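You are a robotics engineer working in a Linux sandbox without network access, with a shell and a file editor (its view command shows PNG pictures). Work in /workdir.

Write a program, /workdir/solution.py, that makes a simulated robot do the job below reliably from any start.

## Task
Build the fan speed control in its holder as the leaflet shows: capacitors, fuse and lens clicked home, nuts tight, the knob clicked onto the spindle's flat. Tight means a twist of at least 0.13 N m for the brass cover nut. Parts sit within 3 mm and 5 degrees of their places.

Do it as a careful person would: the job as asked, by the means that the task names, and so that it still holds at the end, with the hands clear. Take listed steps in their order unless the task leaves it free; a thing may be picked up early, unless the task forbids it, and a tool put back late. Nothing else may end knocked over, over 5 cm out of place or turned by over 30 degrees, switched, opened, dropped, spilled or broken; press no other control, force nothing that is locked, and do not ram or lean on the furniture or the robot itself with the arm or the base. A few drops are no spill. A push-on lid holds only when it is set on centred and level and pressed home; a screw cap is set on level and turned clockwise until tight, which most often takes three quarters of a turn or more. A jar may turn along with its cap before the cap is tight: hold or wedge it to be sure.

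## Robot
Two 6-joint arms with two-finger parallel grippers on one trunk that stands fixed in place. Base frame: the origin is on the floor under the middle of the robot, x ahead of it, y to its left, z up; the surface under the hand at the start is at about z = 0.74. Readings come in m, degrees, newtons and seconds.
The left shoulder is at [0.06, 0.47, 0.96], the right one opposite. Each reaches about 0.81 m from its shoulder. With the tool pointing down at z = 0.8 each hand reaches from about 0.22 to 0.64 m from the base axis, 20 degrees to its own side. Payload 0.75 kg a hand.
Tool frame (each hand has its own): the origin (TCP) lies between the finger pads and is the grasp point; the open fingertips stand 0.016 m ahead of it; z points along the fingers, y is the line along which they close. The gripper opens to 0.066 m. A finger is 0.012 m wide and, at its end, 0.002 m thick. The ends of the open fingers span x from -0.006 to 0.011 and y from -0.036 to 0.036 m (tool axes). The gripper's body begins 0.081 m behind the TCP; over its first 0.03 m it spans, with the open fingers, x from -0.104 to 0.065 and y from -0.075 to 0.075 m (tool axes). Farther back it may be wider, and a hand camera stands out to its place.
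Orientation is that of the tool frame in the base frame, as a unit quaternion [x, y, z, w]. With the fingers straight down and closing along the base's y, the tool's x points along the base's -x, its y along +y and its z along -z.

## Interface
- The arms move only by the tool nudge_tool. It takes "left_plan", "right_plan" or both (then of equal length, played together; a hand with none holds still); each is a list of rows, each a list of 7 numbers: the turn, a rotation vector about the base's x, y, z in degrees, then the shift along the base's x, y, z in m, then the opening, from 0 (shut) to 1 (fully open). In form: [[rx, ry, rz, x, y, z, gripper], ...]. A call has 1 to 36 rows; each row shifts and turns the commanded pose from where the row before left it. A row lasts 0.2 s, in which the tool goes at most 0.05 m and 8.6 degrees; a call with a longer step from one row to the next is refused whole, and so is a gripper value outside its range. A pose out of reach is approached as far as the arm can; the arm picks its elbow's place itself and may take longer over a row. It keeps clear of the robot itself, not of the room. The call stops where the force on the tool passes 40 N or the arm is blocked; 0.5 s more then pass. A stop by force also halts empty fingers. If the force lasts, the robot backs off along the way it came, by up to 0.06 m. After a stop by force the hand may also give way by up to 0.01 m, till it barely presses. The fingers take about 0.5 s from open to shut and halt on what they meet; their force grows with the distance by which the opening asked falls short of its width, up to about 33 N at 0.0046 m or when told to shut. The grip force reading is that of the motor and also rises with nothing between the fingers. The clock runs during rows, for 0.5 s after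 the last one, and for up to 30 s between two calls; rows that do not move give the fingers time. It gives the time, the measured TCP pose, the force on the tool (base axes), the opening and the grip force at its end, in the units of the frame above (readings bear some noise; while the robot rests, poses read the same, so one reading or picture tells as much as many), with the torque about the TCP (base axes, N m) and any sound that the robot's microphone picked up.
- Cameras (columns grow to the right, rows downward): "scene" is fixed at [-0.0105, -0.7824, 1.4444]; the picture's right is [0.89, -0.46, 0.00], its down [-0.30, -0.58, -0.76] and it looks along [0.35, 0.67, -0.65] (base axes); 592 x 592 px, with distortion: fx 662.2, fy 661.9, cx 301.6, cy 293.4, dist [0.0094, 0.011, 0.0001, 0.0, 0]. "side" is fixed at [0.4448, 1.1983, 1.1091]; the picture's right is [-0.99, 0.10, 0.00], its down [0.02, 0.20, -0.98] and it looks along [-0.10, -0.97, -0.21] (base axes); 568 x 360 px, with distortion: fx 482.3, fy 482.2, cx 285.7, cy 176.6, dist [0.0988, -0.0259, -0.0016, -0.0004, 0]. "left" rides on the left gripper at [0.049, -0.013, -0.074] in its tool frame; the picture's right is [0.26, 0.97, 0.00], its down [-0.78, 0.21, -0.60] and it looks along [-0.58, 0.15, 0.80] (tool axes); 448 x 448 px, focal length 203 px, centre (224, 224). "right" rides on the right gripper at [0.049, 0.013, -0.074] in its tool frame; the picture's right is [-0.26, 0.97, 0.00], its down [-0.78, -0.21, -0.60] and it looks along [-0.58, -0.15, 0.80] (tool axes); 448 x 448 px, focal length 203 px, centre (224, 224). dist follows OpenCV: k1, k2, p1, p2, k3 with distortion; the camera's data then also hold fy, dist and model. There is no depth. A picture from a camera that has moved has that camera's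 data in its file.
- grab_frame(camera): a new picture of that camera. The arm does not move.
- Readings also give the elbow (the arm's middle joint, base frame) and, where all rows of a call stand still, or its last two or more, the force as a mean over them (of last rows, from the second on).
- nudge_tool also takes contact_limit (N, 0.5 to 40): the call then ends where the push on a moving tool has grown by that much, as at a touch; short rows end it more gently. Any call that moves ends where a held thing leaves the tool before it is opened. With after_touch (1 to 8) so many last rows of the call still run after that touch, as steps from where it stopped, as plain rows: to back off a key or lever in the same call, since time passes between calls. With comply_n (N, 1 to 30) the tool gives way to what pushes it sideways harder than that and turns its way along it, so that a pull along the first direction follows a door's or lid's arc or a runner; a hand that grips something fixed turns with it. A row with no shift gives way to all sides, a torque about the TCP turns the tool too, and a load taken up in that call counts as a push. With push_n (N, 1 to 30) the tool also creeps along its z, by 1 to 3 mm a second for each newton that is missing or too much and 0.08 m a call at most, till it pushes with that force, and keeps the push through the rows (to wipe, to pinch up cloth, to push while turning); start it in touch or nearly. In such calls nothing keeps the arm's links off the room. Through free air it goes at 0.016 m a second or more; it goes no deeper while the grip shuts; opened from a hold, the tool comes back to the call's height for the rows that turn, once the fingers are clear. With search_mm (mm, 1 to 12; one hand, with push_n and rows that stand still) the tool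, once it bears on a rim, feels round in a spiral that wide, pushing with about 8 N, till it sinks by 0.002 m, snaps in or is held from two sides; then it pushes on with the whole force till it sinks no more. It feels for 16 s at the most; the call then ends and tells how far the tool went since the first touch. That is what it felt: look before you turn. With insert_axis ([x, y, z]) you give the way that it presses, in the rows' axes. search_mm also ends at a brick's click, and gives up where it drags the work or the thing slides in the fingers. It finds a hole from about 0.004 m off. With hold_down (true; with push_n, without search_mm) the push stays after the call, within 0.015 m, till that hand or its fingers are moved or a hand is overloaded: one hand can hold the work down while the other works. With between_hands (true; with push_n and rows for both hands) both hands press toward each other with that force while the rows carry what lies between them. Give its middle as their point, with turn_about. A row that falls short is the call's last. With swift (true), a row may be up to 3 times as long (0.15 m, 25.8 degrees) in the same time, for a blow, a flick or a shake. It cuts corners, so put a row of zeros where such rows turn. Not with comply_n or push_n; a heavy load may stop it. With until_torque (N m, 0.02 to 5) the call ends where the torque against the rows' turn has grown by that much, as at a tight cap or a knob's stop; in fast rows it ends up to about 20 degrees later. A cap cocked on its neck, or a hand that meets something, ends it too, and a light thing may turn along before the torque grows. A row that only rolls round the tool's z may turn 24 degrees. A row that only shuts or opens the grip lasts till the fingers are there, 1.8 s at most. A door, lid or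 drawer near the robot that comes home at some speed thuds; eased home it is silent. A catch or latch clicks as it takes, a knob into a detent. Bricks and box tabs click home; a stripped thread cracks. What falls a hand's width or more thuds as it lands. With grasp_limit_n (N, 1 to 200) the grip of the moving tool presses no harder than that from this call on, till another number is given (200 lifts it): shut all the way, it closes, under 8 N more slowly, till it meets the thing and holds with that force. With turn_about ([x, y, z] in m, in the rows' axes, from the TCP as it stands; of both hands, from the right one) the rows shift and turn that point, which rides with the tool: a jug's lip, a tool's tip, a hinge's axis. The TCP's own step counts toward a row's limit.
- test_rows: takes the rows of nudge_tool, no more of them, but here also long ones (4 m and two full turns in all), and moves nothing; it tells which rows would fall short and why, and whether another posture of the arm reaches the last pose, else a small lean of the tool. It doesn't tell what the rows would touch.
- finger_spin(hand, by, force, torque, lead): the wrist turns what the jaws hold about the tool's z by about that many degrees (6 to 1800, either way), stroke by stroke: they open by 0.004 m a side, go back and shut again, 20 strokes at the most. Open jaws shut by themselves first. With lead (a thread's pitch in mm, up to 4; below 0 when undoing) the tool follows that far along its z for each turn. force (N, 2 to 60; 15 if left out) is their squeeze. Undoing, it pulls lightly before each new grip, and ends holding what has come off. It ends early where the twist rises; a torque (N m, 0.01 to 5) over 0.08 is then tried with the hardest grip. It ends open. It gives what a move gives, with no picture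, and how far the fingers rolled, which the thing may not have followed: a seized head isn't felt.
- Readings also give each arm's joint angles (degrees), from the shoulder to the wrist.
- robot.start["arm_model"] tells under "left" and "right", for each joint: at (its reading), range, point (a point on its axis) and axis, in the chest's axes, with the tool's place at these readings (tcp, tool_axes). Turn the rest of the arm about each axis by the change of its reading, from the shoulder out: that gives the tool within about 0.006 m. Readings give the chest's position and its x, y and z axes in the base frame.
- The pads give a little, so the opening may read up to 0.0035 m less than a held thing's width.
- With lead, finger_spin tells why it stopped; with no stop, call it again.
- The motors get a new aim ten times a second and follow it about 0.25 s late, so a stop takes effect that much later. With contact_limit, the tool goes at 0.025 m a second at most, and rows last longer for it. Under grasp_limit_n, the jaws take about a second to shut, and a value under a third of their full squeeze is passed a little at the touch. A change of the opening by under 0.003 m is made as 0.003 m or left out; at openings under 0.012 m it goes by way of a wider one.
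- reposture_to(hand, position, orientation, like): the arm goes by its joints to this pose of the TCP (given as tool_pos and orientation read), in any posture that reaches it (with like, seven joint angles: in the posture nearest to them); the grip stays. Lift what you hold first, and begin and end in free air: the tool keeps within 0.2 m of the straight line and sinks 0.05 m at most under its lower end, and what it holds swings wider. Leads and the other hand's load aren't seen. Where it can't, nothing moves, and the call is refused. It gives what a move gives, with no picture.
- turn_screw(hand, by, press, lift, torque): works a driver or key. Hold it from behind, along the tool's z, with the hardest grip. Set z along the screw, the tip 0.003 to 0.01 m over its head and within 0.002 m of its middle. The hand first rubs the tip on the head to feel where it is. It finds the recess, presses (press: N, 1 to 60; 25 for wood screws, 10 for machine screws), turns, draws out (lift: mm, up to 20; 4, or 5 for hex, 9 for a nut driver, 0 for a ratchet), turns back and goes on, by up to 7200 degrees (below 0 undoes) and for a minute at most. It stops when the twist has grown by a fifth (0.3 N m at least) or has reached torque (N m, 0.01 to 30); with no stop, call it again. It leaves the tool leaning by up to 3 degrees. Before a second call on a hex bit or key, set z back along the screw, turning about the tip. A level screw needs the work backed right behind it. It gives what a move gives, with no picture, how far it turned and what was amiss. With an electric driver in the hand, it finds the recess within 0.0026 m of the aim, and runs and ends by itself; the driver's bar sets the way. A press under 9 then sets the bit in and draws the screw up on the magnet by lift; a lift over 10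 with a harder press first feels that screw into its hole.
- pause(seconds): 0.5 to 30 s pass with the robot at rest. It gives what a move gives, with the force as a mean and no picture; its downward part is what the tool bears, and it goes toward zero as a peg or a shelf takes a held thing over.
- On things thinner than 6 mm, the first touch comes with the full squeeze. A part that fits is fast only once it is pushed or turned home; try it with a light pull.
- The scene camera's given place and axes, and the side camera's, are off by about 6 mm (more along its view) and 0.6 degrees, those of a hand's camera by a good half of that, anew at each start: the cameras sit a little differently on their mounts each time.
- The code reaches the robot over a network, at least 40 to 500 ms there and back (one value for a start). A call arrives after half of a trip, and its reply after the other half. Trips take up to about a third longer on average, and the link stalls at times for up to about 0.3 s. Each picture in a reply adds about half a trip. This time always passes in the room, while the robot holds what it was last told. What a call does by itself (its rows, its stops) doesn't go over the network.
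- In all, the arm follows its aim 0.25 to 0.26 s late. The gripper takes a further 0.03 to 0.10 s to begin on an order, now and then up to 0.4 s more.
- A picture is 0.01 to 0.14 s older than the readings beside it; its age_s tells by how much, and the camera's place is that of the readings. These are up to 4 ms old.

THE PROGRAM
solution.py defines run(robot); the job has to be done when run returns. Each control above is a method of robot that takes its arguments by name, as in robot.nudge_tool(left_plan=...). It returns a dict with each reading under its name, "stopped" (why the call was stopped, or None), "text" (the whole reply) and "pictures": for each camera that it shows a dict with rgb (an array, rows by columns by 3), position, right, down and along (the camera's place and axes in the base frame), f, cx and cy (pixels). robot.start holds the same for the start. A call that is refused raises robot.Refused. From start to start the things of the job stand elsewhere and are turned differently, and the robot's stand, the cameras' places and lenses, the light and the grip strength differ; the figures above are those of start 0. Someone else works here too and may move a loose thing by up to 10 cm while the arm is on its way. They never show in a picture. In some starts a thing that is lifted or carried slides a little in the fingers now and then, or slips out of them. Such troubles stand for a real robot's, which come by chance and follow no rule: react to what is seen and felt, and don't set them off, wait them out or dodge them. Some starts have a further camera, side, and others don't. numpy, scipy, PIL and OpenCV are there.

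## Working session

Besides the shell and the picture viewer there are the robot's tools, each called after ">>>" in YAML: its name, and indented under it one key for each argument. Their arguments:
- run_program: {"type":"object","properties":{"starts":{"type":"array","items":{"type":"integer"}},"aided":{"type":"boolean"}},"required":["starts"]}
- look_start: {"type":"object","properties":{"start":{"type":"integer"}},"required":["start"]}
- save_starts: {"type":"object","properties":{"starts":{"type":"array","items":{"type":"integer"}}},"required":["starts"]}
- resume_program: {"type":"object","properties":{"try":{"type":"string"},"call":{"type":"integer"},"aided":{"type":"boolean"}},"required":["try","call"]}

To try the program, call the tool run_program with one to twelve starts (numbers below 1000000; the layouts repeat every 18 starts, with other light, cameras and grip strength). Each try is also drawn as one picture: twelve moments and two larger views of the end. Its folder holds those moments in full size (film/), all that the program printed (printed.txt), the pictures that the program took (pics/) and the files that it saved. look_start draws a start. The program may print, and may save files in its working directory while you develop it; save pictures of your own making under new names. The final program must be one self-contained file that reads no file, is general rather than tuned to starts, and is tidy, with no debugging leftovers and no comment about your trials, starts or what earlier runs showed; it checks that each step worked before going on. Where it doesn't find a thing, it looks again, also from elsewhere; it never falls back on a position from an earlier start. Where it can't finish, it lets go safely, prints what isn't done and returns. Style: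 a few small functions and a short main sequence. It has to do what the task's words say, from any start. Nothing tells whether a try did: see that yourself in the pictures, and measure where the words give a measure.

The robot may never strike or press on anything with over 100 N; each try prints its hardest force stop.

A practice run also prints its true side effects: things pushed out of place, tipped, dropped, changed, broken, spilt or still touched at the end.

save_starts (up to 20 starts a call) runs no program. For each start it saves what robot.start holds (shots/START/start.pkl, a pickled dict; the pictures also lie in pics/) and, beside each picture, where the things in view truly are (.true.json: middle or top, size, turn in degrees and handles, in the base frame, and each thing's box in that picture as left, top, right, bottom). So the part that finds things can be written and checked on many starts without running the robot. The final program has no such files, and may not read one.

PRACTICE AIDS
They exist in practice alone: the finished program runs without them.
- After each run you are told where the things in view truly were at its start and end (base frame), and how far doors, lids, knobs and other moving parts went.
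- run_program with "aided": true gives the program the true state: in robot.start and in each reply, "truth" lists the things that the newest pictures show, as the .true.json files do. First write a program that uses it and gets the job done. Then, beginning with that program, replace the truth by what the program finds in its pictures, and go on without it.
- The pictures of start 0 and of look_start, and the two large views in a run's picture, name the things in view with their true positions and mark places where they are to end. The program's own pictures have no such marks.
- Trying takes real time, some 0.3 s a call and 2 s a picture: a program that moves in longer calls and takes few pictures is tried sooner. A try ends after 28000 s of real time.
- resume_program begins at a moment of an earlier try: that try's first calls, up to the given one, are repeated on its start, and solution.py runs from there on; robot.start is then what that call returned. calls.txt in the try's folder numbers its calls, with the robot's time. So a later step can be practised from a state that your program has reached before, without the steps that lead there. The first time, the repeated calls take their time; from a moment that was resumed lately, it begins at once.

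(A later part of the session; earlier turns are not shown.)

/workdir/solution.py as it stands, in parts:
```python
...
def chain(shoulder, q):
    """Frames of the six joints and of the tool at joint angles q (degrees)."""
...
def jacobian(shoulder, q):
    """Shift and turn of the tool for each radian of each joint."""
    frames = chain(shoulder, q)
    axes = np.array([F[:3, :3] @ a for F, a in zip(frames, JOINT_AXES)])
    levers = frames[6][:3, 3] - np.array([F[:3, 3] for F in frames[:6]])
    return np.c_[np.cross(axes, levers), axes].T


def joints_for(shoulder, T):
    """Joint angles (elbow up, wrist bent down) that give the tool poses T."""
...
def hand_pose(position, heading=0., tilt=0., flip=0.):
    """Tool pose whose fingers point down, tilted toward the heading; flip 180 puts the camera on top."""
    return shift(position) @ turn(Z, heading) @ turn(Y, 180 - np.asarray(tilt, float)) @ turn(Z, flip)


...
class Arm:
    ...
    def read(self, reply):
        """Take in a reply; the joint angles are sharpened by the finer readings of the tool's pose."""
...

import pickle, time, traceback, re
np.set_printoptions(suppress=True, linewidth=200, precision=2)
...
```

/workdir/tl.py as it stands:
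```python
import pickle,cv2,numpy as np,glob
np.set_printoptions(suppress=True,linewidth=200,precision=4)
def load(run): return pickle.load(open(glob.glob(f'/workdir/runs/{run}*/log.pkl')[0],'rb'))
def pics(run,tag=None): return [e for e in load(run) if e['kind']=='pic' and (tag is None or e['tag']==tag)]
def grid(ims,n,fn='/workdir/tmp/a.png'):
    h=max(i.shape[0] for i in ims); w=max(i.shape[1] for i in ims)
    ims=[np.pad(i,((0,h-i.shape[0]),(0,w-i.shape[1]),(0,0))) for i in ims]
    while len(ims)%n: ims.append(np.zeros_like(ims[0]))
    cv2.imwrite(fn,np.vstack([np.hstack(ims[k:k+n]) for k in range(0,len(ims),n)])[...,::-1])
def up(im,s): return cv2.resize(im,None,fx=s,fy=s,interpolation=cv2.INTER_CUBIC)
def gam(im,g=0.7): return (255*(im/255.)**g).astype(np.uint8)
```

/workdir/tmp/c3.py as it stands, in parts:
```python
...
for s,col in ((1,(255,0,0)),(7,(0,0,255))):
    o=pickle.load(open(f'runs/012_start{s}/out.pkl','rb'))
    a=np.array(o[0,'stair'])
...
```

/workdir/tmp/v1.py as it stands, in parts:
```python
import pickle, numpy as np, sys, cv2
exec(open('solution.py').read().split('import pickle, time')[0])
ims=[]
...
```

View /workdir/tmp/a.png

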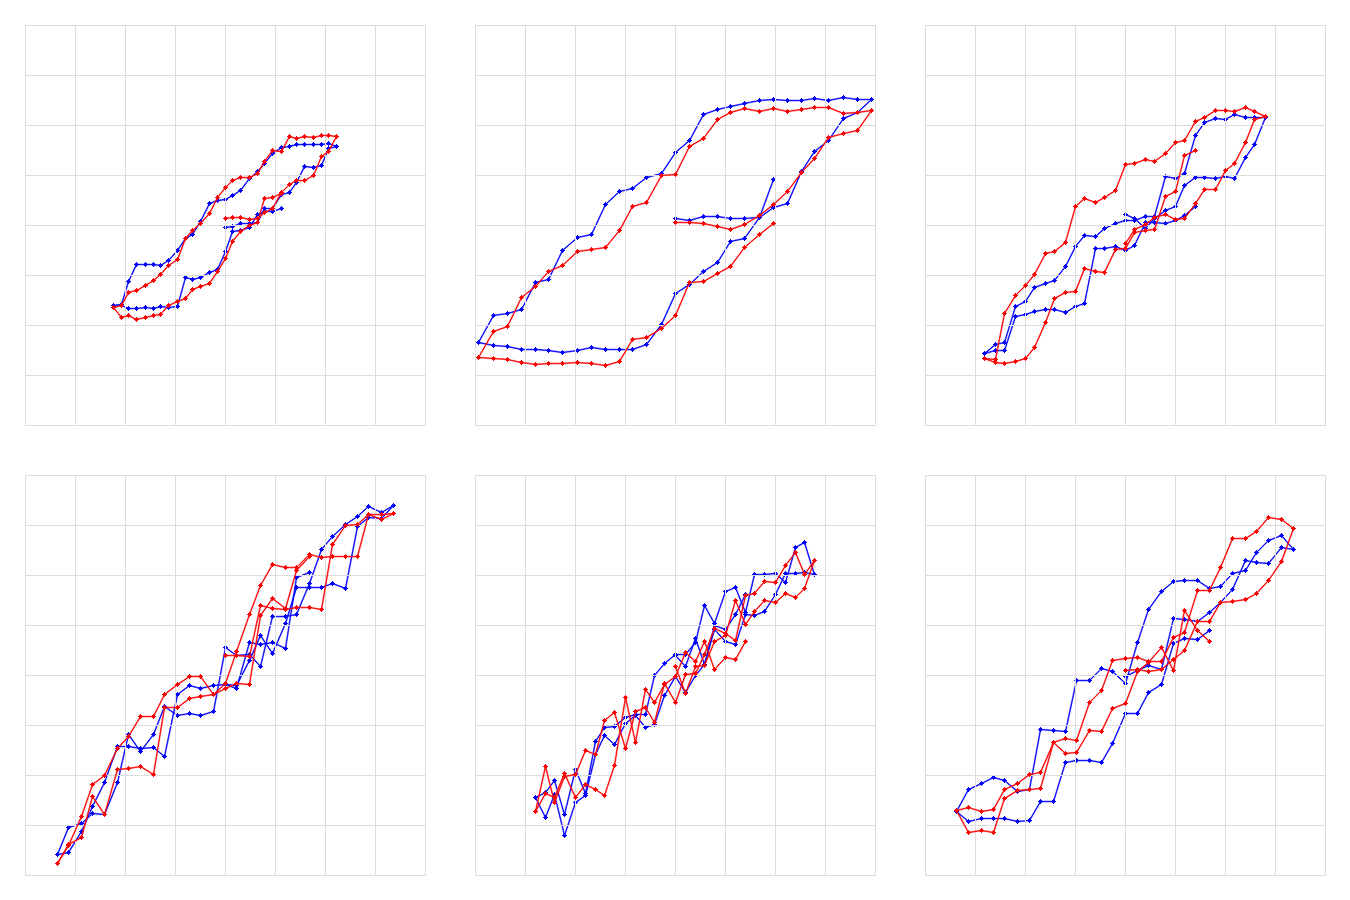

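```bash
cd /workdir && cat > tmp/c4.py <<'EOF'
import pickle, numpy as np, cv2
exec(open('solution.py').read().split('import pickle, time')[0])
np.set_printoptions(suppress=True, linewidth=220, precision=2, sign=' ', floatmode='fixed')
sh=np.array([.06,.47,.96])
q0=joints_for(sh,hand_pose([.5, .1, .93], 0, 38, 180)); print(q0)
J=np.radians(jacobian(sh,q0))*np.repeat([1e3,57.3],3)[:,None]; print(J)
for s in (1,):
    o=pickle.load(open(f'runs/012_start{s}/out.pkl','rb'))
    a=np.array(o[0,'stair'])
    for i in range(1,len(a)):
        print(i,a[i,6:12]-a[i-1,6:12], 'a-q',a[i,:6]-a[i,6:12], 'cart',J@(a[i,6:12]-a[i,:6]), a[i,12:15])
for s in (1,7):
    o=pickle.load(open(f'runs/012_start{s}/out.pkl','rb'))
    b=np.array(o[0,'come']); print((J@b[:,6:12].T).T)
EOF
./py tmp/c4.py
```

```text
[-49.41  30.73  78.76  37.50  50.17 111.22]
[[ 6.46 -0.34 -2.92  1.97 -0.99  0.00]
 [ 7.68  0.40  3.41  0.97  3.25 -0.00]
 [-0.00 -9.90 -6.33  1.54 -0.78  0.00]
 [ 0.00  0.76  0.76  0.61  0.73  0.62]
 [ 0.00  0.65  0.65 -0.72  0.36  0.00]
 [ 1.00  0.00  0.00 -0.33  0.57 -0.79]]
1 [ 0.01 -0.02 -0.04 -0.01 -0.11  0.06] a-q [ 0.10  0.09  0.03  0.22  0.01  0.07] cart [-0.91 -1.15  0.81 -0.29  0.07  0.03] [-1.00  1.40 -1.50]
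2 [ 0.03  0.04 -0.10  0.24  0.28  0.05] a-q [ 0.15  0.19  0.24  0.10 -0.16  0.14] cart [-0.55 -1.60  3.12 -0.35 -0.15  0.09] [-1.80  2.30 -1.10]
3 [ 0.01 -0.00  0.10  0.25 -0.25 -0.04] a-q [ 0.22  0.33  0.24 -0.04  0.19  0.30] cart [-0.36 -3.23  5.02 -0.74 -0.47 -0.10] [ 2.60 -4.00  1.30]
4 [ 0.01 -0.02  0.09 -0.18  0.34  0.51] a-q [ 0.29  0.49  0.25  0.27 -0.05 -0.09] cart [-1.57 -3.41  6.04 -0.64 -0.28 -0.24] [-0.70  1.30  0.30]
5 [ 0.14 -0.00  0.03  0.31 -0.12 -0.01] a-q [ 0.23  0.64  0.32  0.08  0.17  0.04] cart [-0.35 -3.74  8.33 -0.92 -0.62 -0.27] [ 0.30  0.00  1.30]
6 [ 0.00  0.01  0.21  0.36 -0.03 -0.02] a-q [ 0.31  0.76  0.21 -0.16  0.29  0.18] cart [-0.56 -4.20  9.34 -0.97 -0.85 -0.39] [ 1.30 -2.00  2.10]
7 [ 0.14  0.10  0.08 -0.01  0.30  0.09] a-q [ 0.26  0.80  0.23 -0.03  0.10  0.21] cart [-0.56 -3.36  9.52 -0.97 -0.73 -0.15] [-1.40  0.50  1.40]
8 [ 0.02  0.04  0.01  0.00 -0.01  0.10] a-q [ 0.32  0.90  0.32  0.09  0.21  0.23] cart [-0.75 -4.64 11.03 -1.28 -0.81 -0.22] [ 0.00  0.20  2.30]
9 [ 0.10  0.32 -0.02  0.04  0.04  0.13] a-q [ 0.30  0.72  0.44  0.17  0.27  0.22] cart [-0.45 -5.10  9.90 -1.32 -0.73 -0.22] [-1.70  0.00  1.70]
10 [ 0.17  0.20  0.03 -0.04  0.17  0.29] a-q [ 0.21  0.67  0.51  0.33  0.20  0.06] cart [-0.09 -4.60  9.49 -1.28 -0.60 -0.17] [-1.40  1.30  2.40]
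11 [-0.02  0.11 -0.02  0.62  0.21 -0.02] a-q [ 0.31  0.70  0.63 -0.17  0.09  0.20] cart [ 0.50 -4.93 11.24 -1.10 -1.02 -0.26] [ 0.60 -0.90  2.30]
12 [ 0.02  0.22  0.21  0.09  0.00 -0.01] a-q [ 0.37  0.62  0.52 -0.14  0.19  0.33] cart [-0.16 -5.33  9.80 -1.12 -0.91 -0.26] [ 0.00 -1.00  1.90]
13 [ 0.17  0.06  0.13 -0.01  0.02  0.16] a-q [ 0.27  0.70  0.49 -0.01  0.27  0.29] cart [ 0.20 -4.93 10.26 -1.28 -0.88 -0.20] [-0.10 -0.50  1.90]
14 [ 0.02  0.13  0.27  0.13 -0.02 -0.02] a-q [ 0.33  0.71  0.32 -0.01  0.39  0.42] cart [-0.56 -5.22  9.41 -1.33 -0.82 -0.23] [-0.10 -0.50  2.30]
15 [ 0.03  0.00 -0.00 -0.07  0.32  0.14] a-q [ 0.23  0.57  0.22 -0.06 -0.03  0.17] cart [-0.53 -2.58  7.12 -0.65 -0.55 -0.10] [-2.10  0.20  1.30]
16 [-0.01  0.02 -0.00  0.06 -0.06 -0.04] a-q [ 0.16  0.41  0.13 -0.24 -0.07  0.09] cart [-0.11 -1.33  5.13 -0.26 -0.49 -0.13] [-1.70  2.20  1.00]
17 [ 0.00 -0.03  0.03 -0.09 -0.34 -0.13] a-q [ 0.08  0.30 -0.00 -0.27  0.17  0.10] cart [ 0.31 -0.98  3.49 -0.24 -0.45 -0.19] [-0.90  0.30 -0.70]
18 [-0.00  0.02 -0.05 -0.08  0.08 -0.18] a-q [-0.00  0.14 -0.06 -0.31 -0.01  0.15] cart [ 0.49  0.49  1.47  0.04 -0.27  0.03] [ 2.00 -1.80 -0.80]
19 [-0.00 -0.02  0.01 -0.12 -0.01 -0.03] a-q [-0.08  0.01 -0.17 -0.31 -0.11  0.07] cart [ 0.53  1.83 -0.53  0.34 -0.08  0.09] [-1.30  2.40  0.40]
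20 [-0.01  0.00 -0.04 -0.13 -0.01 -0.13] a-q [-0.15 -0.13 -0.23 -0.30 -0.20  0.07] cart [ 0.62  2.90 -2.43  0.56  0.09  0.22] [-1.00  1.60 -0.40]
21 [-0.02  0.01 -0.13 -0.34 -0.37 -0.02] a-q [-0.21 -0.28 -0.20 -0.08  0.07 -0.03] cart [ 0.91  2.24 -3.84  0.37  0.23  0.12] [ 0.90 -1.00 -2.20]
22 [-0.06 -0.02 -0.39 -0.32  0.25  0.08] a-q [-0.24 -0.40  0.09  0.12 -0.28 -0.23] cart [ 1.13  2.45 -3.81  0.51  0.39  0.25] [-0.70  2.60 -3.00]
23 [-0.10 -0.03 -0.04 -0.02 -0.05 -0.00] a-q [-0.21 -0.51  0.03  0.02 -0.33 -0.35] cart [ 0.92  2.80 -5.18  0.82  0.45  0.14] [-1.90  0.90 -2.30]
24 [-0.08 -0.03  0.02  0.00 -0.32 -0.01] a-q [-0.21 -0.63 -0.09 -0.11 -0.11 -0.46] cart [ 1.02  2.66 -6.67  0.97  0.43 -0.12] [ 0.00  0.70 -2.90]
25 [-0.07 -0.03 -0.40 -0.51  0.19 -0.10] a-q [-0.23 -0.73  0.21  0.28 -0.40 -0.47] cart [ 0.91  2.35 -6.64  0.81  0.68  0.18] [ 0.10  0.00 -3.10]
26 [-0.12 -0.05  0.00  0.12 -0.38 -0.18] a-q [-0.18 -0.83  0.11  0.03 -0.12 -0.41] cart [ 1.05  1.72 -7.61  0.86  0.53 -0.06] [ 3.50 -3.30 -3.00]
27 [-0.05 -0.26 -0.05 -0.02 -0.12 -0.33] a-q [-0.21 -0.71  0.06 -0.07 -0.11 -0.20] cart [ 1.33  2.12 -6.61  0.74  0.41  0.09] [ 4.00 -3.40 -2.60]
28 [-0.03 -0.12  0.00  0.08  0.00 -0.41] a-q [-0.26 -0.73 -0.04 -0.27 -0.21  0.09] cart [ 1.63  3.37 -7.23  0.85  0.38  0.36] [ 4.00 -3.90 -2.30]
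29 [-0.02 -0.21 -0.03 -0.64 -0.09  0.12] a-q [-0.32 -0.65 -0.11  0.25 -0.21 -0.15] cart [ 0.82  3.56 -7.74  0.68  0.75  0.41] [ 1.30 -1.80 -3.60]
30 [-0.03 -0.04 -0.04 -0.04 -0.11  0.03] a-q [-0.37 -0.75 -0.17  0.17 -0.20 -0.31] cart [ 1.13  4.21 -8.94  0.93  0.79  0.30] [ 0.00  0.90 -4.00]
31 [-0.17 -0.10 -0.08  0.02 -0.39 -0.12] a-q [-0.28 -0.79 -0.18  0.02  0.09 -0.31] cart [ 1.04  2.75 -8.94  0.84  0.62 -0.01] [ 2.50 -2.30 -3.60]
32 [-0.13 -0.04  0.01 -0.02 -0.00 -0.00] a-q [-0.23 -0.89 -0.29 -0.08 -0.00 -0.43] cart [  0.47   3.19 -10.56   1.21   0.72  -0.13] [ 2.00 -0.40 -3.60]
33 [-0.05 -0.13 -0.11  0.09 -0.03 -0.51] a-q [-0.26 -0.90 -0.28 -0.29 -0.07 -0.03] cart [  1.06   3.86 -10.36   1.15   0.59   0.18] [ 0.60  1.10 -2.80]
34 [-0.12 -0.30 -0.20 -0.29 -0.09  0.01] a-q [-0.22 -0.75 -0.18 -0.12 -0.09 -0.16] cart [ 0.79  3.01 -8.41  0.94  0.55  0.10] [-0.60  0.00 -3.20]
35 [-0.09 -0.03 -0.14 -0.17 -0.02  0.02] a-q [-0.21 -0.86 -0.14 -0.07 -0.17 -0.30] cart [ 0.61  3.06 -9.44  1.12  0.66  0.05] [ 1.20  1.10 -4.00]
36 [-0.05 -0.13 -0.03  0.17 -0.13 -0.61] a-q [-0.24 -0.87 -0.21 -0.36 -0.14  0.19] cart [ 1.19  3.68 -9.49  1.03  0.49  0.34] [ 3.00 -3.20 -2.30]
37 [ 0.01 -0.29 -0.03 -0.48 -0.52 -0.02] a-q [-0.33 -0.71 -0.28 -0.00  0.28  0.09] cart [ 1.33  2.82 -8.61  0.49  0.54  0.23] [ 2.50 -3.40 -2.60]
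38 [ 0.00 -0.03 -0.14 -0.32  0.24  0.12] a-q [-0.41 -0.83 -0.24  0.20 -0.06 -0.15] cart [  1.23   4.27 -10.03   0.82   0.85   0.39] [-0.30  0.00 -3.90]
39 [-0.01 -0.27 -0.05  0.01 -0.45  0.03] a-q [-0.48 -0.69 -0.29  0.07  0.30 -0.29] cart [ 2.21  3.95 -8.56  0.67  0.58  0.11] [ 4.10 -4.40 -2.80]
40 [-0.17 -0.04 -0.36 -0.10  0.34 -0.06] a-q [-0.40 -0.80 -0.03  0.04 -0.15 -0.35] cart [ 1.98  3.90 -8.26  0.92  0.62  0.22] [-0.40  0.80 -4.00]
41 [-0.24 -0.03 -0.02 -0.04 -0.12 -0.06] a-q [-0.24 -0.91 -0.11 -0.04 -0.12 -0.41] cart [ 0.89  3.01 -9.73  1.14  0.68 -0.03] [ 0.80 -0.70 -2.80]
42 [-0.01 -0.26 -0.09 -0.27 -0.05 -0.22] a-q [-0.31 -0.79 -0.11  0.11 -0.17 -0.31] cart [ 1.03  3.55 -8.82  0.93  0.73  0.20] [ 2.50 -2.20 -3.10]
43 [-0.00 -0.04  0.03  0.02 -0.19 -0.09] a-q [-0.23 -0.61 -0.04  0.21  0.12 -0.10] cart [ 0.86  1.55 -6.55  0.34  0.53  0.15] [ 2.70 -3.40 -2.10]
44 [-0.03 -0.00  0.00  0.20  0.22  0.03] a-q [-0.12 -0.47  0.06  0.13 -0.00 -0.01] cart [ 0.54  0.81 -4.49  0.24  0.36  0.16] [ 4.50 -3.60 -1.60]
45 [-0.00 -0.04  0.34  0.26 -0.40 -0.01] a-q [-0.04 -0.29 -0.19 -0.01  0.50  0.12] cart [ 0.13 -0.56 -3.68 -0.08  0.13 -0.16] [ 6.50 -6.00 -0.20]
46 [ 0.02 -0.00  0.02  0.24  0.33  0.00] a-q [ 0.02 -0.15 -0.11 -0.12  0.27  0.24] cart [ 0.01 -0.52 -1.77 -0.08 -0.02 -0.03] [ 3.30 -4.10 -0.50]
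47 [-0.01 -0.01  0.02  0.36  0.07 -0.03] a-q [ 0.12 -0.00 -0.03 -0.36  0.31  0.38] cart [ 0.18 -1.44  0.56 -0.22 -0.35 -0.11] [ 2.40 -4.40  0.50]
48 [ 0.02 -0.02  0.03  0.00  0.41  0.01] a-q [ 0.17  0.15  0.04 -0.24 -0.00  0.50] cart [-0.47 -1.30  2.15 -0.31 -0.30  0.14] [-0.50  0.20 -0.10]
49 [-0.01  0.02 -0.00 -0.02  0.19  0.19] a-q [ 0.27  0.27  0.14 -0.10 -0.09  0.43] cart [-1.10 -2.24  3.70 -0.45 -0.31  0.09] [-0.80  1.40  0.20]
50 [ 0.01  0.03 -0.03  0.01 -0.09  0.00] a-q [ 0.33  0.38  0.27  0.01  0.10  0.54] cart [-1.13 -3.96  5.59 -0.91 -0.46  0.05] [ 2.10 -2.70  1.50]
51 [ 0.28 -0.03  0.06 -0.09  0.21  0.39] a-q [ 0.13  0.55  0.31  0.22 -0.02  0.28] cart [-0.18 -2.43  7.06 -0.94 -0.40  0.17] [-0.70 -0.30  1.60]
52 [-0.02  0.00  0.02  0.63  0.08  0.02] a-q [ 0.22  0.68  0.39 -0.29  0.00  0.37] cart [ 0.49 -3.05  9.68 -0.87 -0.91 -0.03] [ 0.60 -2.00  1.70]
53 [ 0.02 -0.00  0.55  0.08 -0.12 -0.00] a-q [ 0.28  0.83 -0.06 -0.25  0.23  0.49] cart [-0.99 -2.78  8.38 -0.90 -0.76 -0.11] [-1.40  0.70  1.20]
54 [ 0.04  0.05  0.00 -0.03  0.03 -0.02] a-q [ 0.32  0.92  0.04 -0.10  0.29  0.63] cart [-1.14 -3.80  9.70 -1.27 -0.80 -0.03] [-0.90  0.40  1.40]
55 [ 0.04  0.20  0.03  0.03  0.29  0.18] a-q [ 0.36  0.85  0.11 -0.01  0.11  0.57] cart [-1.59 -3.84  9.27 -1.15 -0.68  0.02] [-1.50  0.30  0.70]
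56 [ 0.18  0.31 -0.05  0.01  0.19  0.30] a-q [ 0.26  0.69  0.26  0.10  0.02  0.38] cart [-0.87 -3.32  8.29 -1.03 -0.55  0.06] [-2.20  1.40  0.20]
57 [ 0.20  0.09  0.05 -0.03 -0.16  0.00] a-q [ 0.14  0.74  0.31  0.25  0.28  0.50] cart [ 0.01 -3.58  9.09 -1.46 -0.60  0.18] [-0.50 -0.80  2.50]
58 [ 0.01  0.13  0.23  0.45  0.17  0.20] a-q [ 0.21  0.75  0.18 -0.08  0.21  0.42] cart [-0.22 -3.11  8.82 -1.06 -0.73 -0.03] [-0.90  0.60  0.70]
59 [ 0.03  0.10  0.00 -0.02  0.11  0.08] a-q [ 0.26  0.79  0.27  0.06  0.20  0.45] cart [-0.53 -3.94  9.63 -1.27 -0.72  0.00] [-0.20  1.10  2.00]
60 [ 0.12  0.21 -0.01  0.02  0.40  0.41] a-q [ 0.22  0.72  0.38  0.16 -0.10  0.16] cart [-0.45 -3.09  9.24 -0.96 -0.57  0.02] [-2.90  2.20  0.40]
61 [ 0.04  0.03  0.02 -0.06 -0.04  0.05] a-q [ 0.26  0.83  0.46  0.34  0.04  0.23] cart [-0.69 -4.35 10.65 -1.36 -0.61  0.01] [-0.50  0.20  0.90]
62 [-0.00  0.21  0.05  0.72  0.15 -0.01] a-q [ 0.34  0.76  0.51 -0.26 -0.00  0.36] cart [ 0.02 -4.41 11.13 -1.03 -1.01 -0.14] [ 0.30 -0.80  2.10]
63 [ 0.03  0.37  0.09  0.05  0.20  0.09] a-q [ 0.39  0.53  0.52 -0.19 -0.10  0.40] cart [-0.57 -4.49  8.71 -0.85 -0.78 -0.08] [-2.00  2.50  1.30]
[[-0.42 -0.39  1.10 -0.26 -0.14  0.01]
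 [ 0.40 -1.37  0.01  0.07 -0.16 -0.05]
 [-1.20 -0.58  0.18 -0.03 -0.07  0.18]
 [ 0.77  0.02 -0.38  0.11 -0.04 -0.09]
 [ 0.58  1.91  0.80 -0.01 -0.14  0.12]
 [ 0.70 -1.29  0.89  0.09 -0.18 -0.46]
 [-0.19  0.21  1.10 -0.05  0.10  0.20]
 [ 0.79 -0.60 -0.11  0.20 -0.11 -0.26]
 [-1.62  0.83 -0.01  0.08  0.35  0.36]
 [-0.10 -0.29 -1.31  0.11 -0.10 -0.01]
 [-0.08 -0.70  0.48 -0.04 -0.06  0.32]
 [ 0.63 -1.21 -0.31  0.14 -0.21 -0.11]
 [ 0.72  0.11  0.01 -0.03 -0.02  0.05]
 [ 1.00  0.23 -0.69  0.11 -0.30 -0.03]
 [ 0.28 -0.17  1.39 -0.01 -0.20  0.19]
 [ 1.50 -1.58  0.10  0.12 -0.24 -0.37]]
[[-0.17  0.38  0.39 -0.12  0.01  0.33]
 [-0.21 -0.09  0.10 -0.09 -0.33 -0.01]
 [-0.91  0.41 -0.61 -0.07  0.22  0.56]
 [ 0.91 -0.78 -0.11  0.09 -0.08 -0.39]
 [ 0.78  1.02  0.30 -0.16  0.06  0.37]
 [ 1.29 -0.91  0.40  0.05 -0.07 -0.20]
 [-0.48  0.20  1.01 -0.22  0.07  0.36]
 [ 0.90 -0.69  0.59  0.24 -0.20 -0.26]
 [-0.09 -1.40  0.81 -0.12 -0.02  0.07]
 [ 0.52 -0.70  1.09 -0.05 -0.21 -0.04]
 [ 0.39 -0.57  0.80 -0.18 -0.02  0.25]
 [ 1.28 -0.69  0.59 -0.22 -0.16 -0.31]
 [-0.48  0.58 -0.11 -0.21  0.14  0.41]
 [ 0.82 -0.10  0.38 -0.05 -0.38 -0.15]
 [-0.27  0.78  0.90 -0.08  0.04  0.35]
 [ 0.19 -0.90 -0.60  0.24 -0.11 -0.27]]
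```

View /workdir/tmp/a.png

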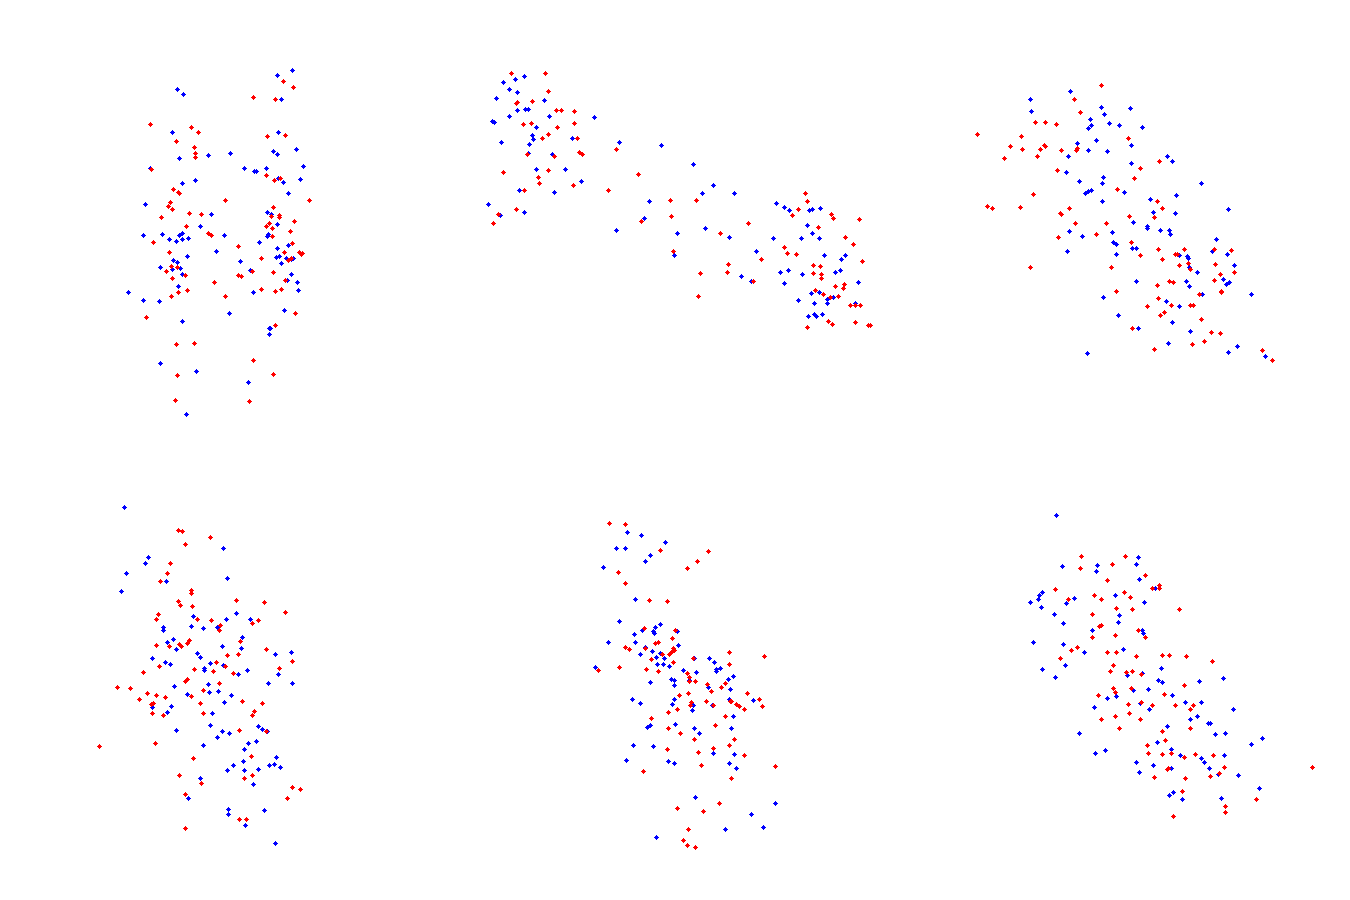

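```bash
cd /workdir && cat > tmp/v2.py <<'EOF'
import pickle, numpy as np, sys, cv2
exec(open('solution.py').read().split('import pickle, time')[0])
from tl import *
ims=[]
L=pickle.load(open(f'runs/011_start0/log.pkl','rb'))
V=[]
for e in L:
    if e['kind']=='report':
        for v in e.get('views',[])+([e] if 'pic' in e else []): V.append(v)
def proj(v,p):
    l=(p-v['camera'][:3,3])@v['camera'][:3,:3]; return l[...,:2]/np.maximum(l[...,2:],1e-3)*v['pic']['f']+223.5
pts=np.array([(x,y,z) for x in (.17,) for y in np.arange(-.5,.5,.02) for z in (.82,)])
sc=[(np.abs(proj(v,pts)-223)<200).all(1).sum() for v in V]
for k in np.argsort(sc)[::-1][:6]:
    v=V[k]; im=gam(v['pic']['rgb'],.5).copy(); print(v['camera'][:3,3])
    for (x,z),c in (((.17,.82),(255,0,0)),((.2,.82),(0,255,0))):
        for p in proj(v,np.array([(x,y,z) for y in np.arange(-.5,.5,.02)])):
            if np.abs(p).max()<1000: cv2.circle(im,tuple(int(a) for a in p),1,c,-1)
    ims.append(im)
grid(ims,3)
for s,ts in (('011_start0',(300,330)),('011_start4',(275,297))):
    for e in pickle.load(open(f'runs/{s}/log.pkl','rb')):
        if e['kind']=='move' and ts[0]<e['t']<ts[1]:
            sh=np.array([.06,.47*(1 if e['h']=='left' else -1),.96]); F=chain(sh,e['q'])
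            print(s,round(e['t']),'tcp',F[6][:3,3],'wrist',F[4][:3,3],'elbow',F[2][:3,3],e['q'])
EOF
./py tmp/v2.py
```

```text
[ 0.4153 -0.2423  0.8047]
[ 0.3184 -0.2578  0.9807]
[0.3193 0.2647 0.9793]
[ 0.4139 -0.0763  1.0078]
[ 0.34   -0.2501  0.8529]
[0.4502 0.1099 0.978 ]
011_start0 301 tcp [ 0.276  -0.1565  0.8286] wrist [ 0.1086 -0.075   0.901 ] elbow [ 0.0889 -0.2352  1.1538] [ 82.981   39.4522 107.9994 -62.9578  81.8076 144.2041]
011_start0 304 tcp [ 0.2896 -0.1616  0.8441] wrist [ 0.1096 -0.0862  0.8862] elbow [ 0.0909 -0.231   1.1483] [ 82.6366  40.7769 110.1014 -70.7654  86.6631 145.5644]
011_start0 312 tcp [ 0.2982 -0.1685  0.8656] wrist [ 0.1107 -0.1007  0.8779] elbow [ 0.0929 -0.2307  1.1476] [ 82.1766  40.9391 113.1161 -77.6154  92.0684 145.3363]
011_start0 315 tcp [ 0.2985 -0.1689  0.8645] wrist [ 0.1115 -0.1002  0.8784] elbow [ 0.0933 -0.2309  1.1478] [ 82.0758  40.9029 113.0001 -77.249   91.7613 145.4033]
011_start0 323 tcp [ 0.2973 -0.1711  0.8975] wrist [ 0.1039 -0.1321  0.8663] elbow [ 0.091  -0.2316  1.149 ] [ 82.593   40.6052 119.8534 -89.2558  99.807  148.9455]
011_start0 329 tcp [ 0.2974 -0.1713  0.8959] wrist [ 0.1039 -0.1311  0.8669] elbow [ 0.0909 -0.2317  1.1493] [ 82.6128  40.5534 119.6788 -88.7483  99.3233 149.5065]
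011_start4 277 tcp [ 0.3091 -0.0076  0.7847] wrist [0.1519 0.0318 0.9014] elbow [0.1121 0.2215 1.1304] [ -78.1567   44.9157   94.8548   81.6898   47.5367 -127.7191]
011_start4 280 tcp [ 0.3132 -0.0171  0.7853] wrist [0.1566 0.0263 0.9014] elbow [0.1145 0.2196 1.127 ] [ -77.7184   45.6973   93.0521   82.2334   46.5984 -127.1024]
011_start4 282 tcp [ 0.3118 -0.0199  0.7829] wrist [0.1581 0.027  0.9015] elbow [0.1154 0.2199 1.1272] [ -77.5179   45.6476   93.1463   82.3949   45.0016 -127.3186]
011_start4 285 tcp [ 0.3116 -0.0208  0.7824] wrist [0.1587 0.0273 0.9015] elbow [0.1157 0.2201 1.1273] [ -77.4281   45.6162   93.1969   82.5741   44.48   -127.024 ]
011_start4 288 tcp [ 0.3113 -0.0203  0.7814] wrist [0.1592 0.0275 0.9017] elbow [0.116  0.2203 1.1274] [ -77.367    45.5878   93.2227   82.1164   44.2287 -127.4233]
011_start4 291 tcp [ 0.3122 -0.0192  0.7816] wrist [0.1597 0.0277 0.9018] elbow [0.1163 0.2204 1.1276] [ -77.2903   45.5555   93.265    82.0061   44.4096 -126.809 ]
011_start4 292 tcp [ 0.3122 -0.0185  0.7814] wrist [0.1598 0.0278 0.9018] elbow [0.1163 0.2205 1.1276] [ -77.2867   45.5469   93.2882   81.8026   44.4854 -126.5172]
011_start4 294 tcp [ 0.3123 -0.0187  0.7816] wrist [0.1597 0.0278 0.9018] elbow [0.1163 0.2204 1.1276] [ -77.2913   45.5537   93.2784   81.9143   44.5101 -126.6052]
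011_start4 296 tcp [ 0.2892 -0.007   0.8071] wrist [0.1355 0.037  0.9268] elbow [0.1011 0.2341 1.1503] [ -80.1128   40.3084   97.856    79.0369   47.2166 -126.6906]
```

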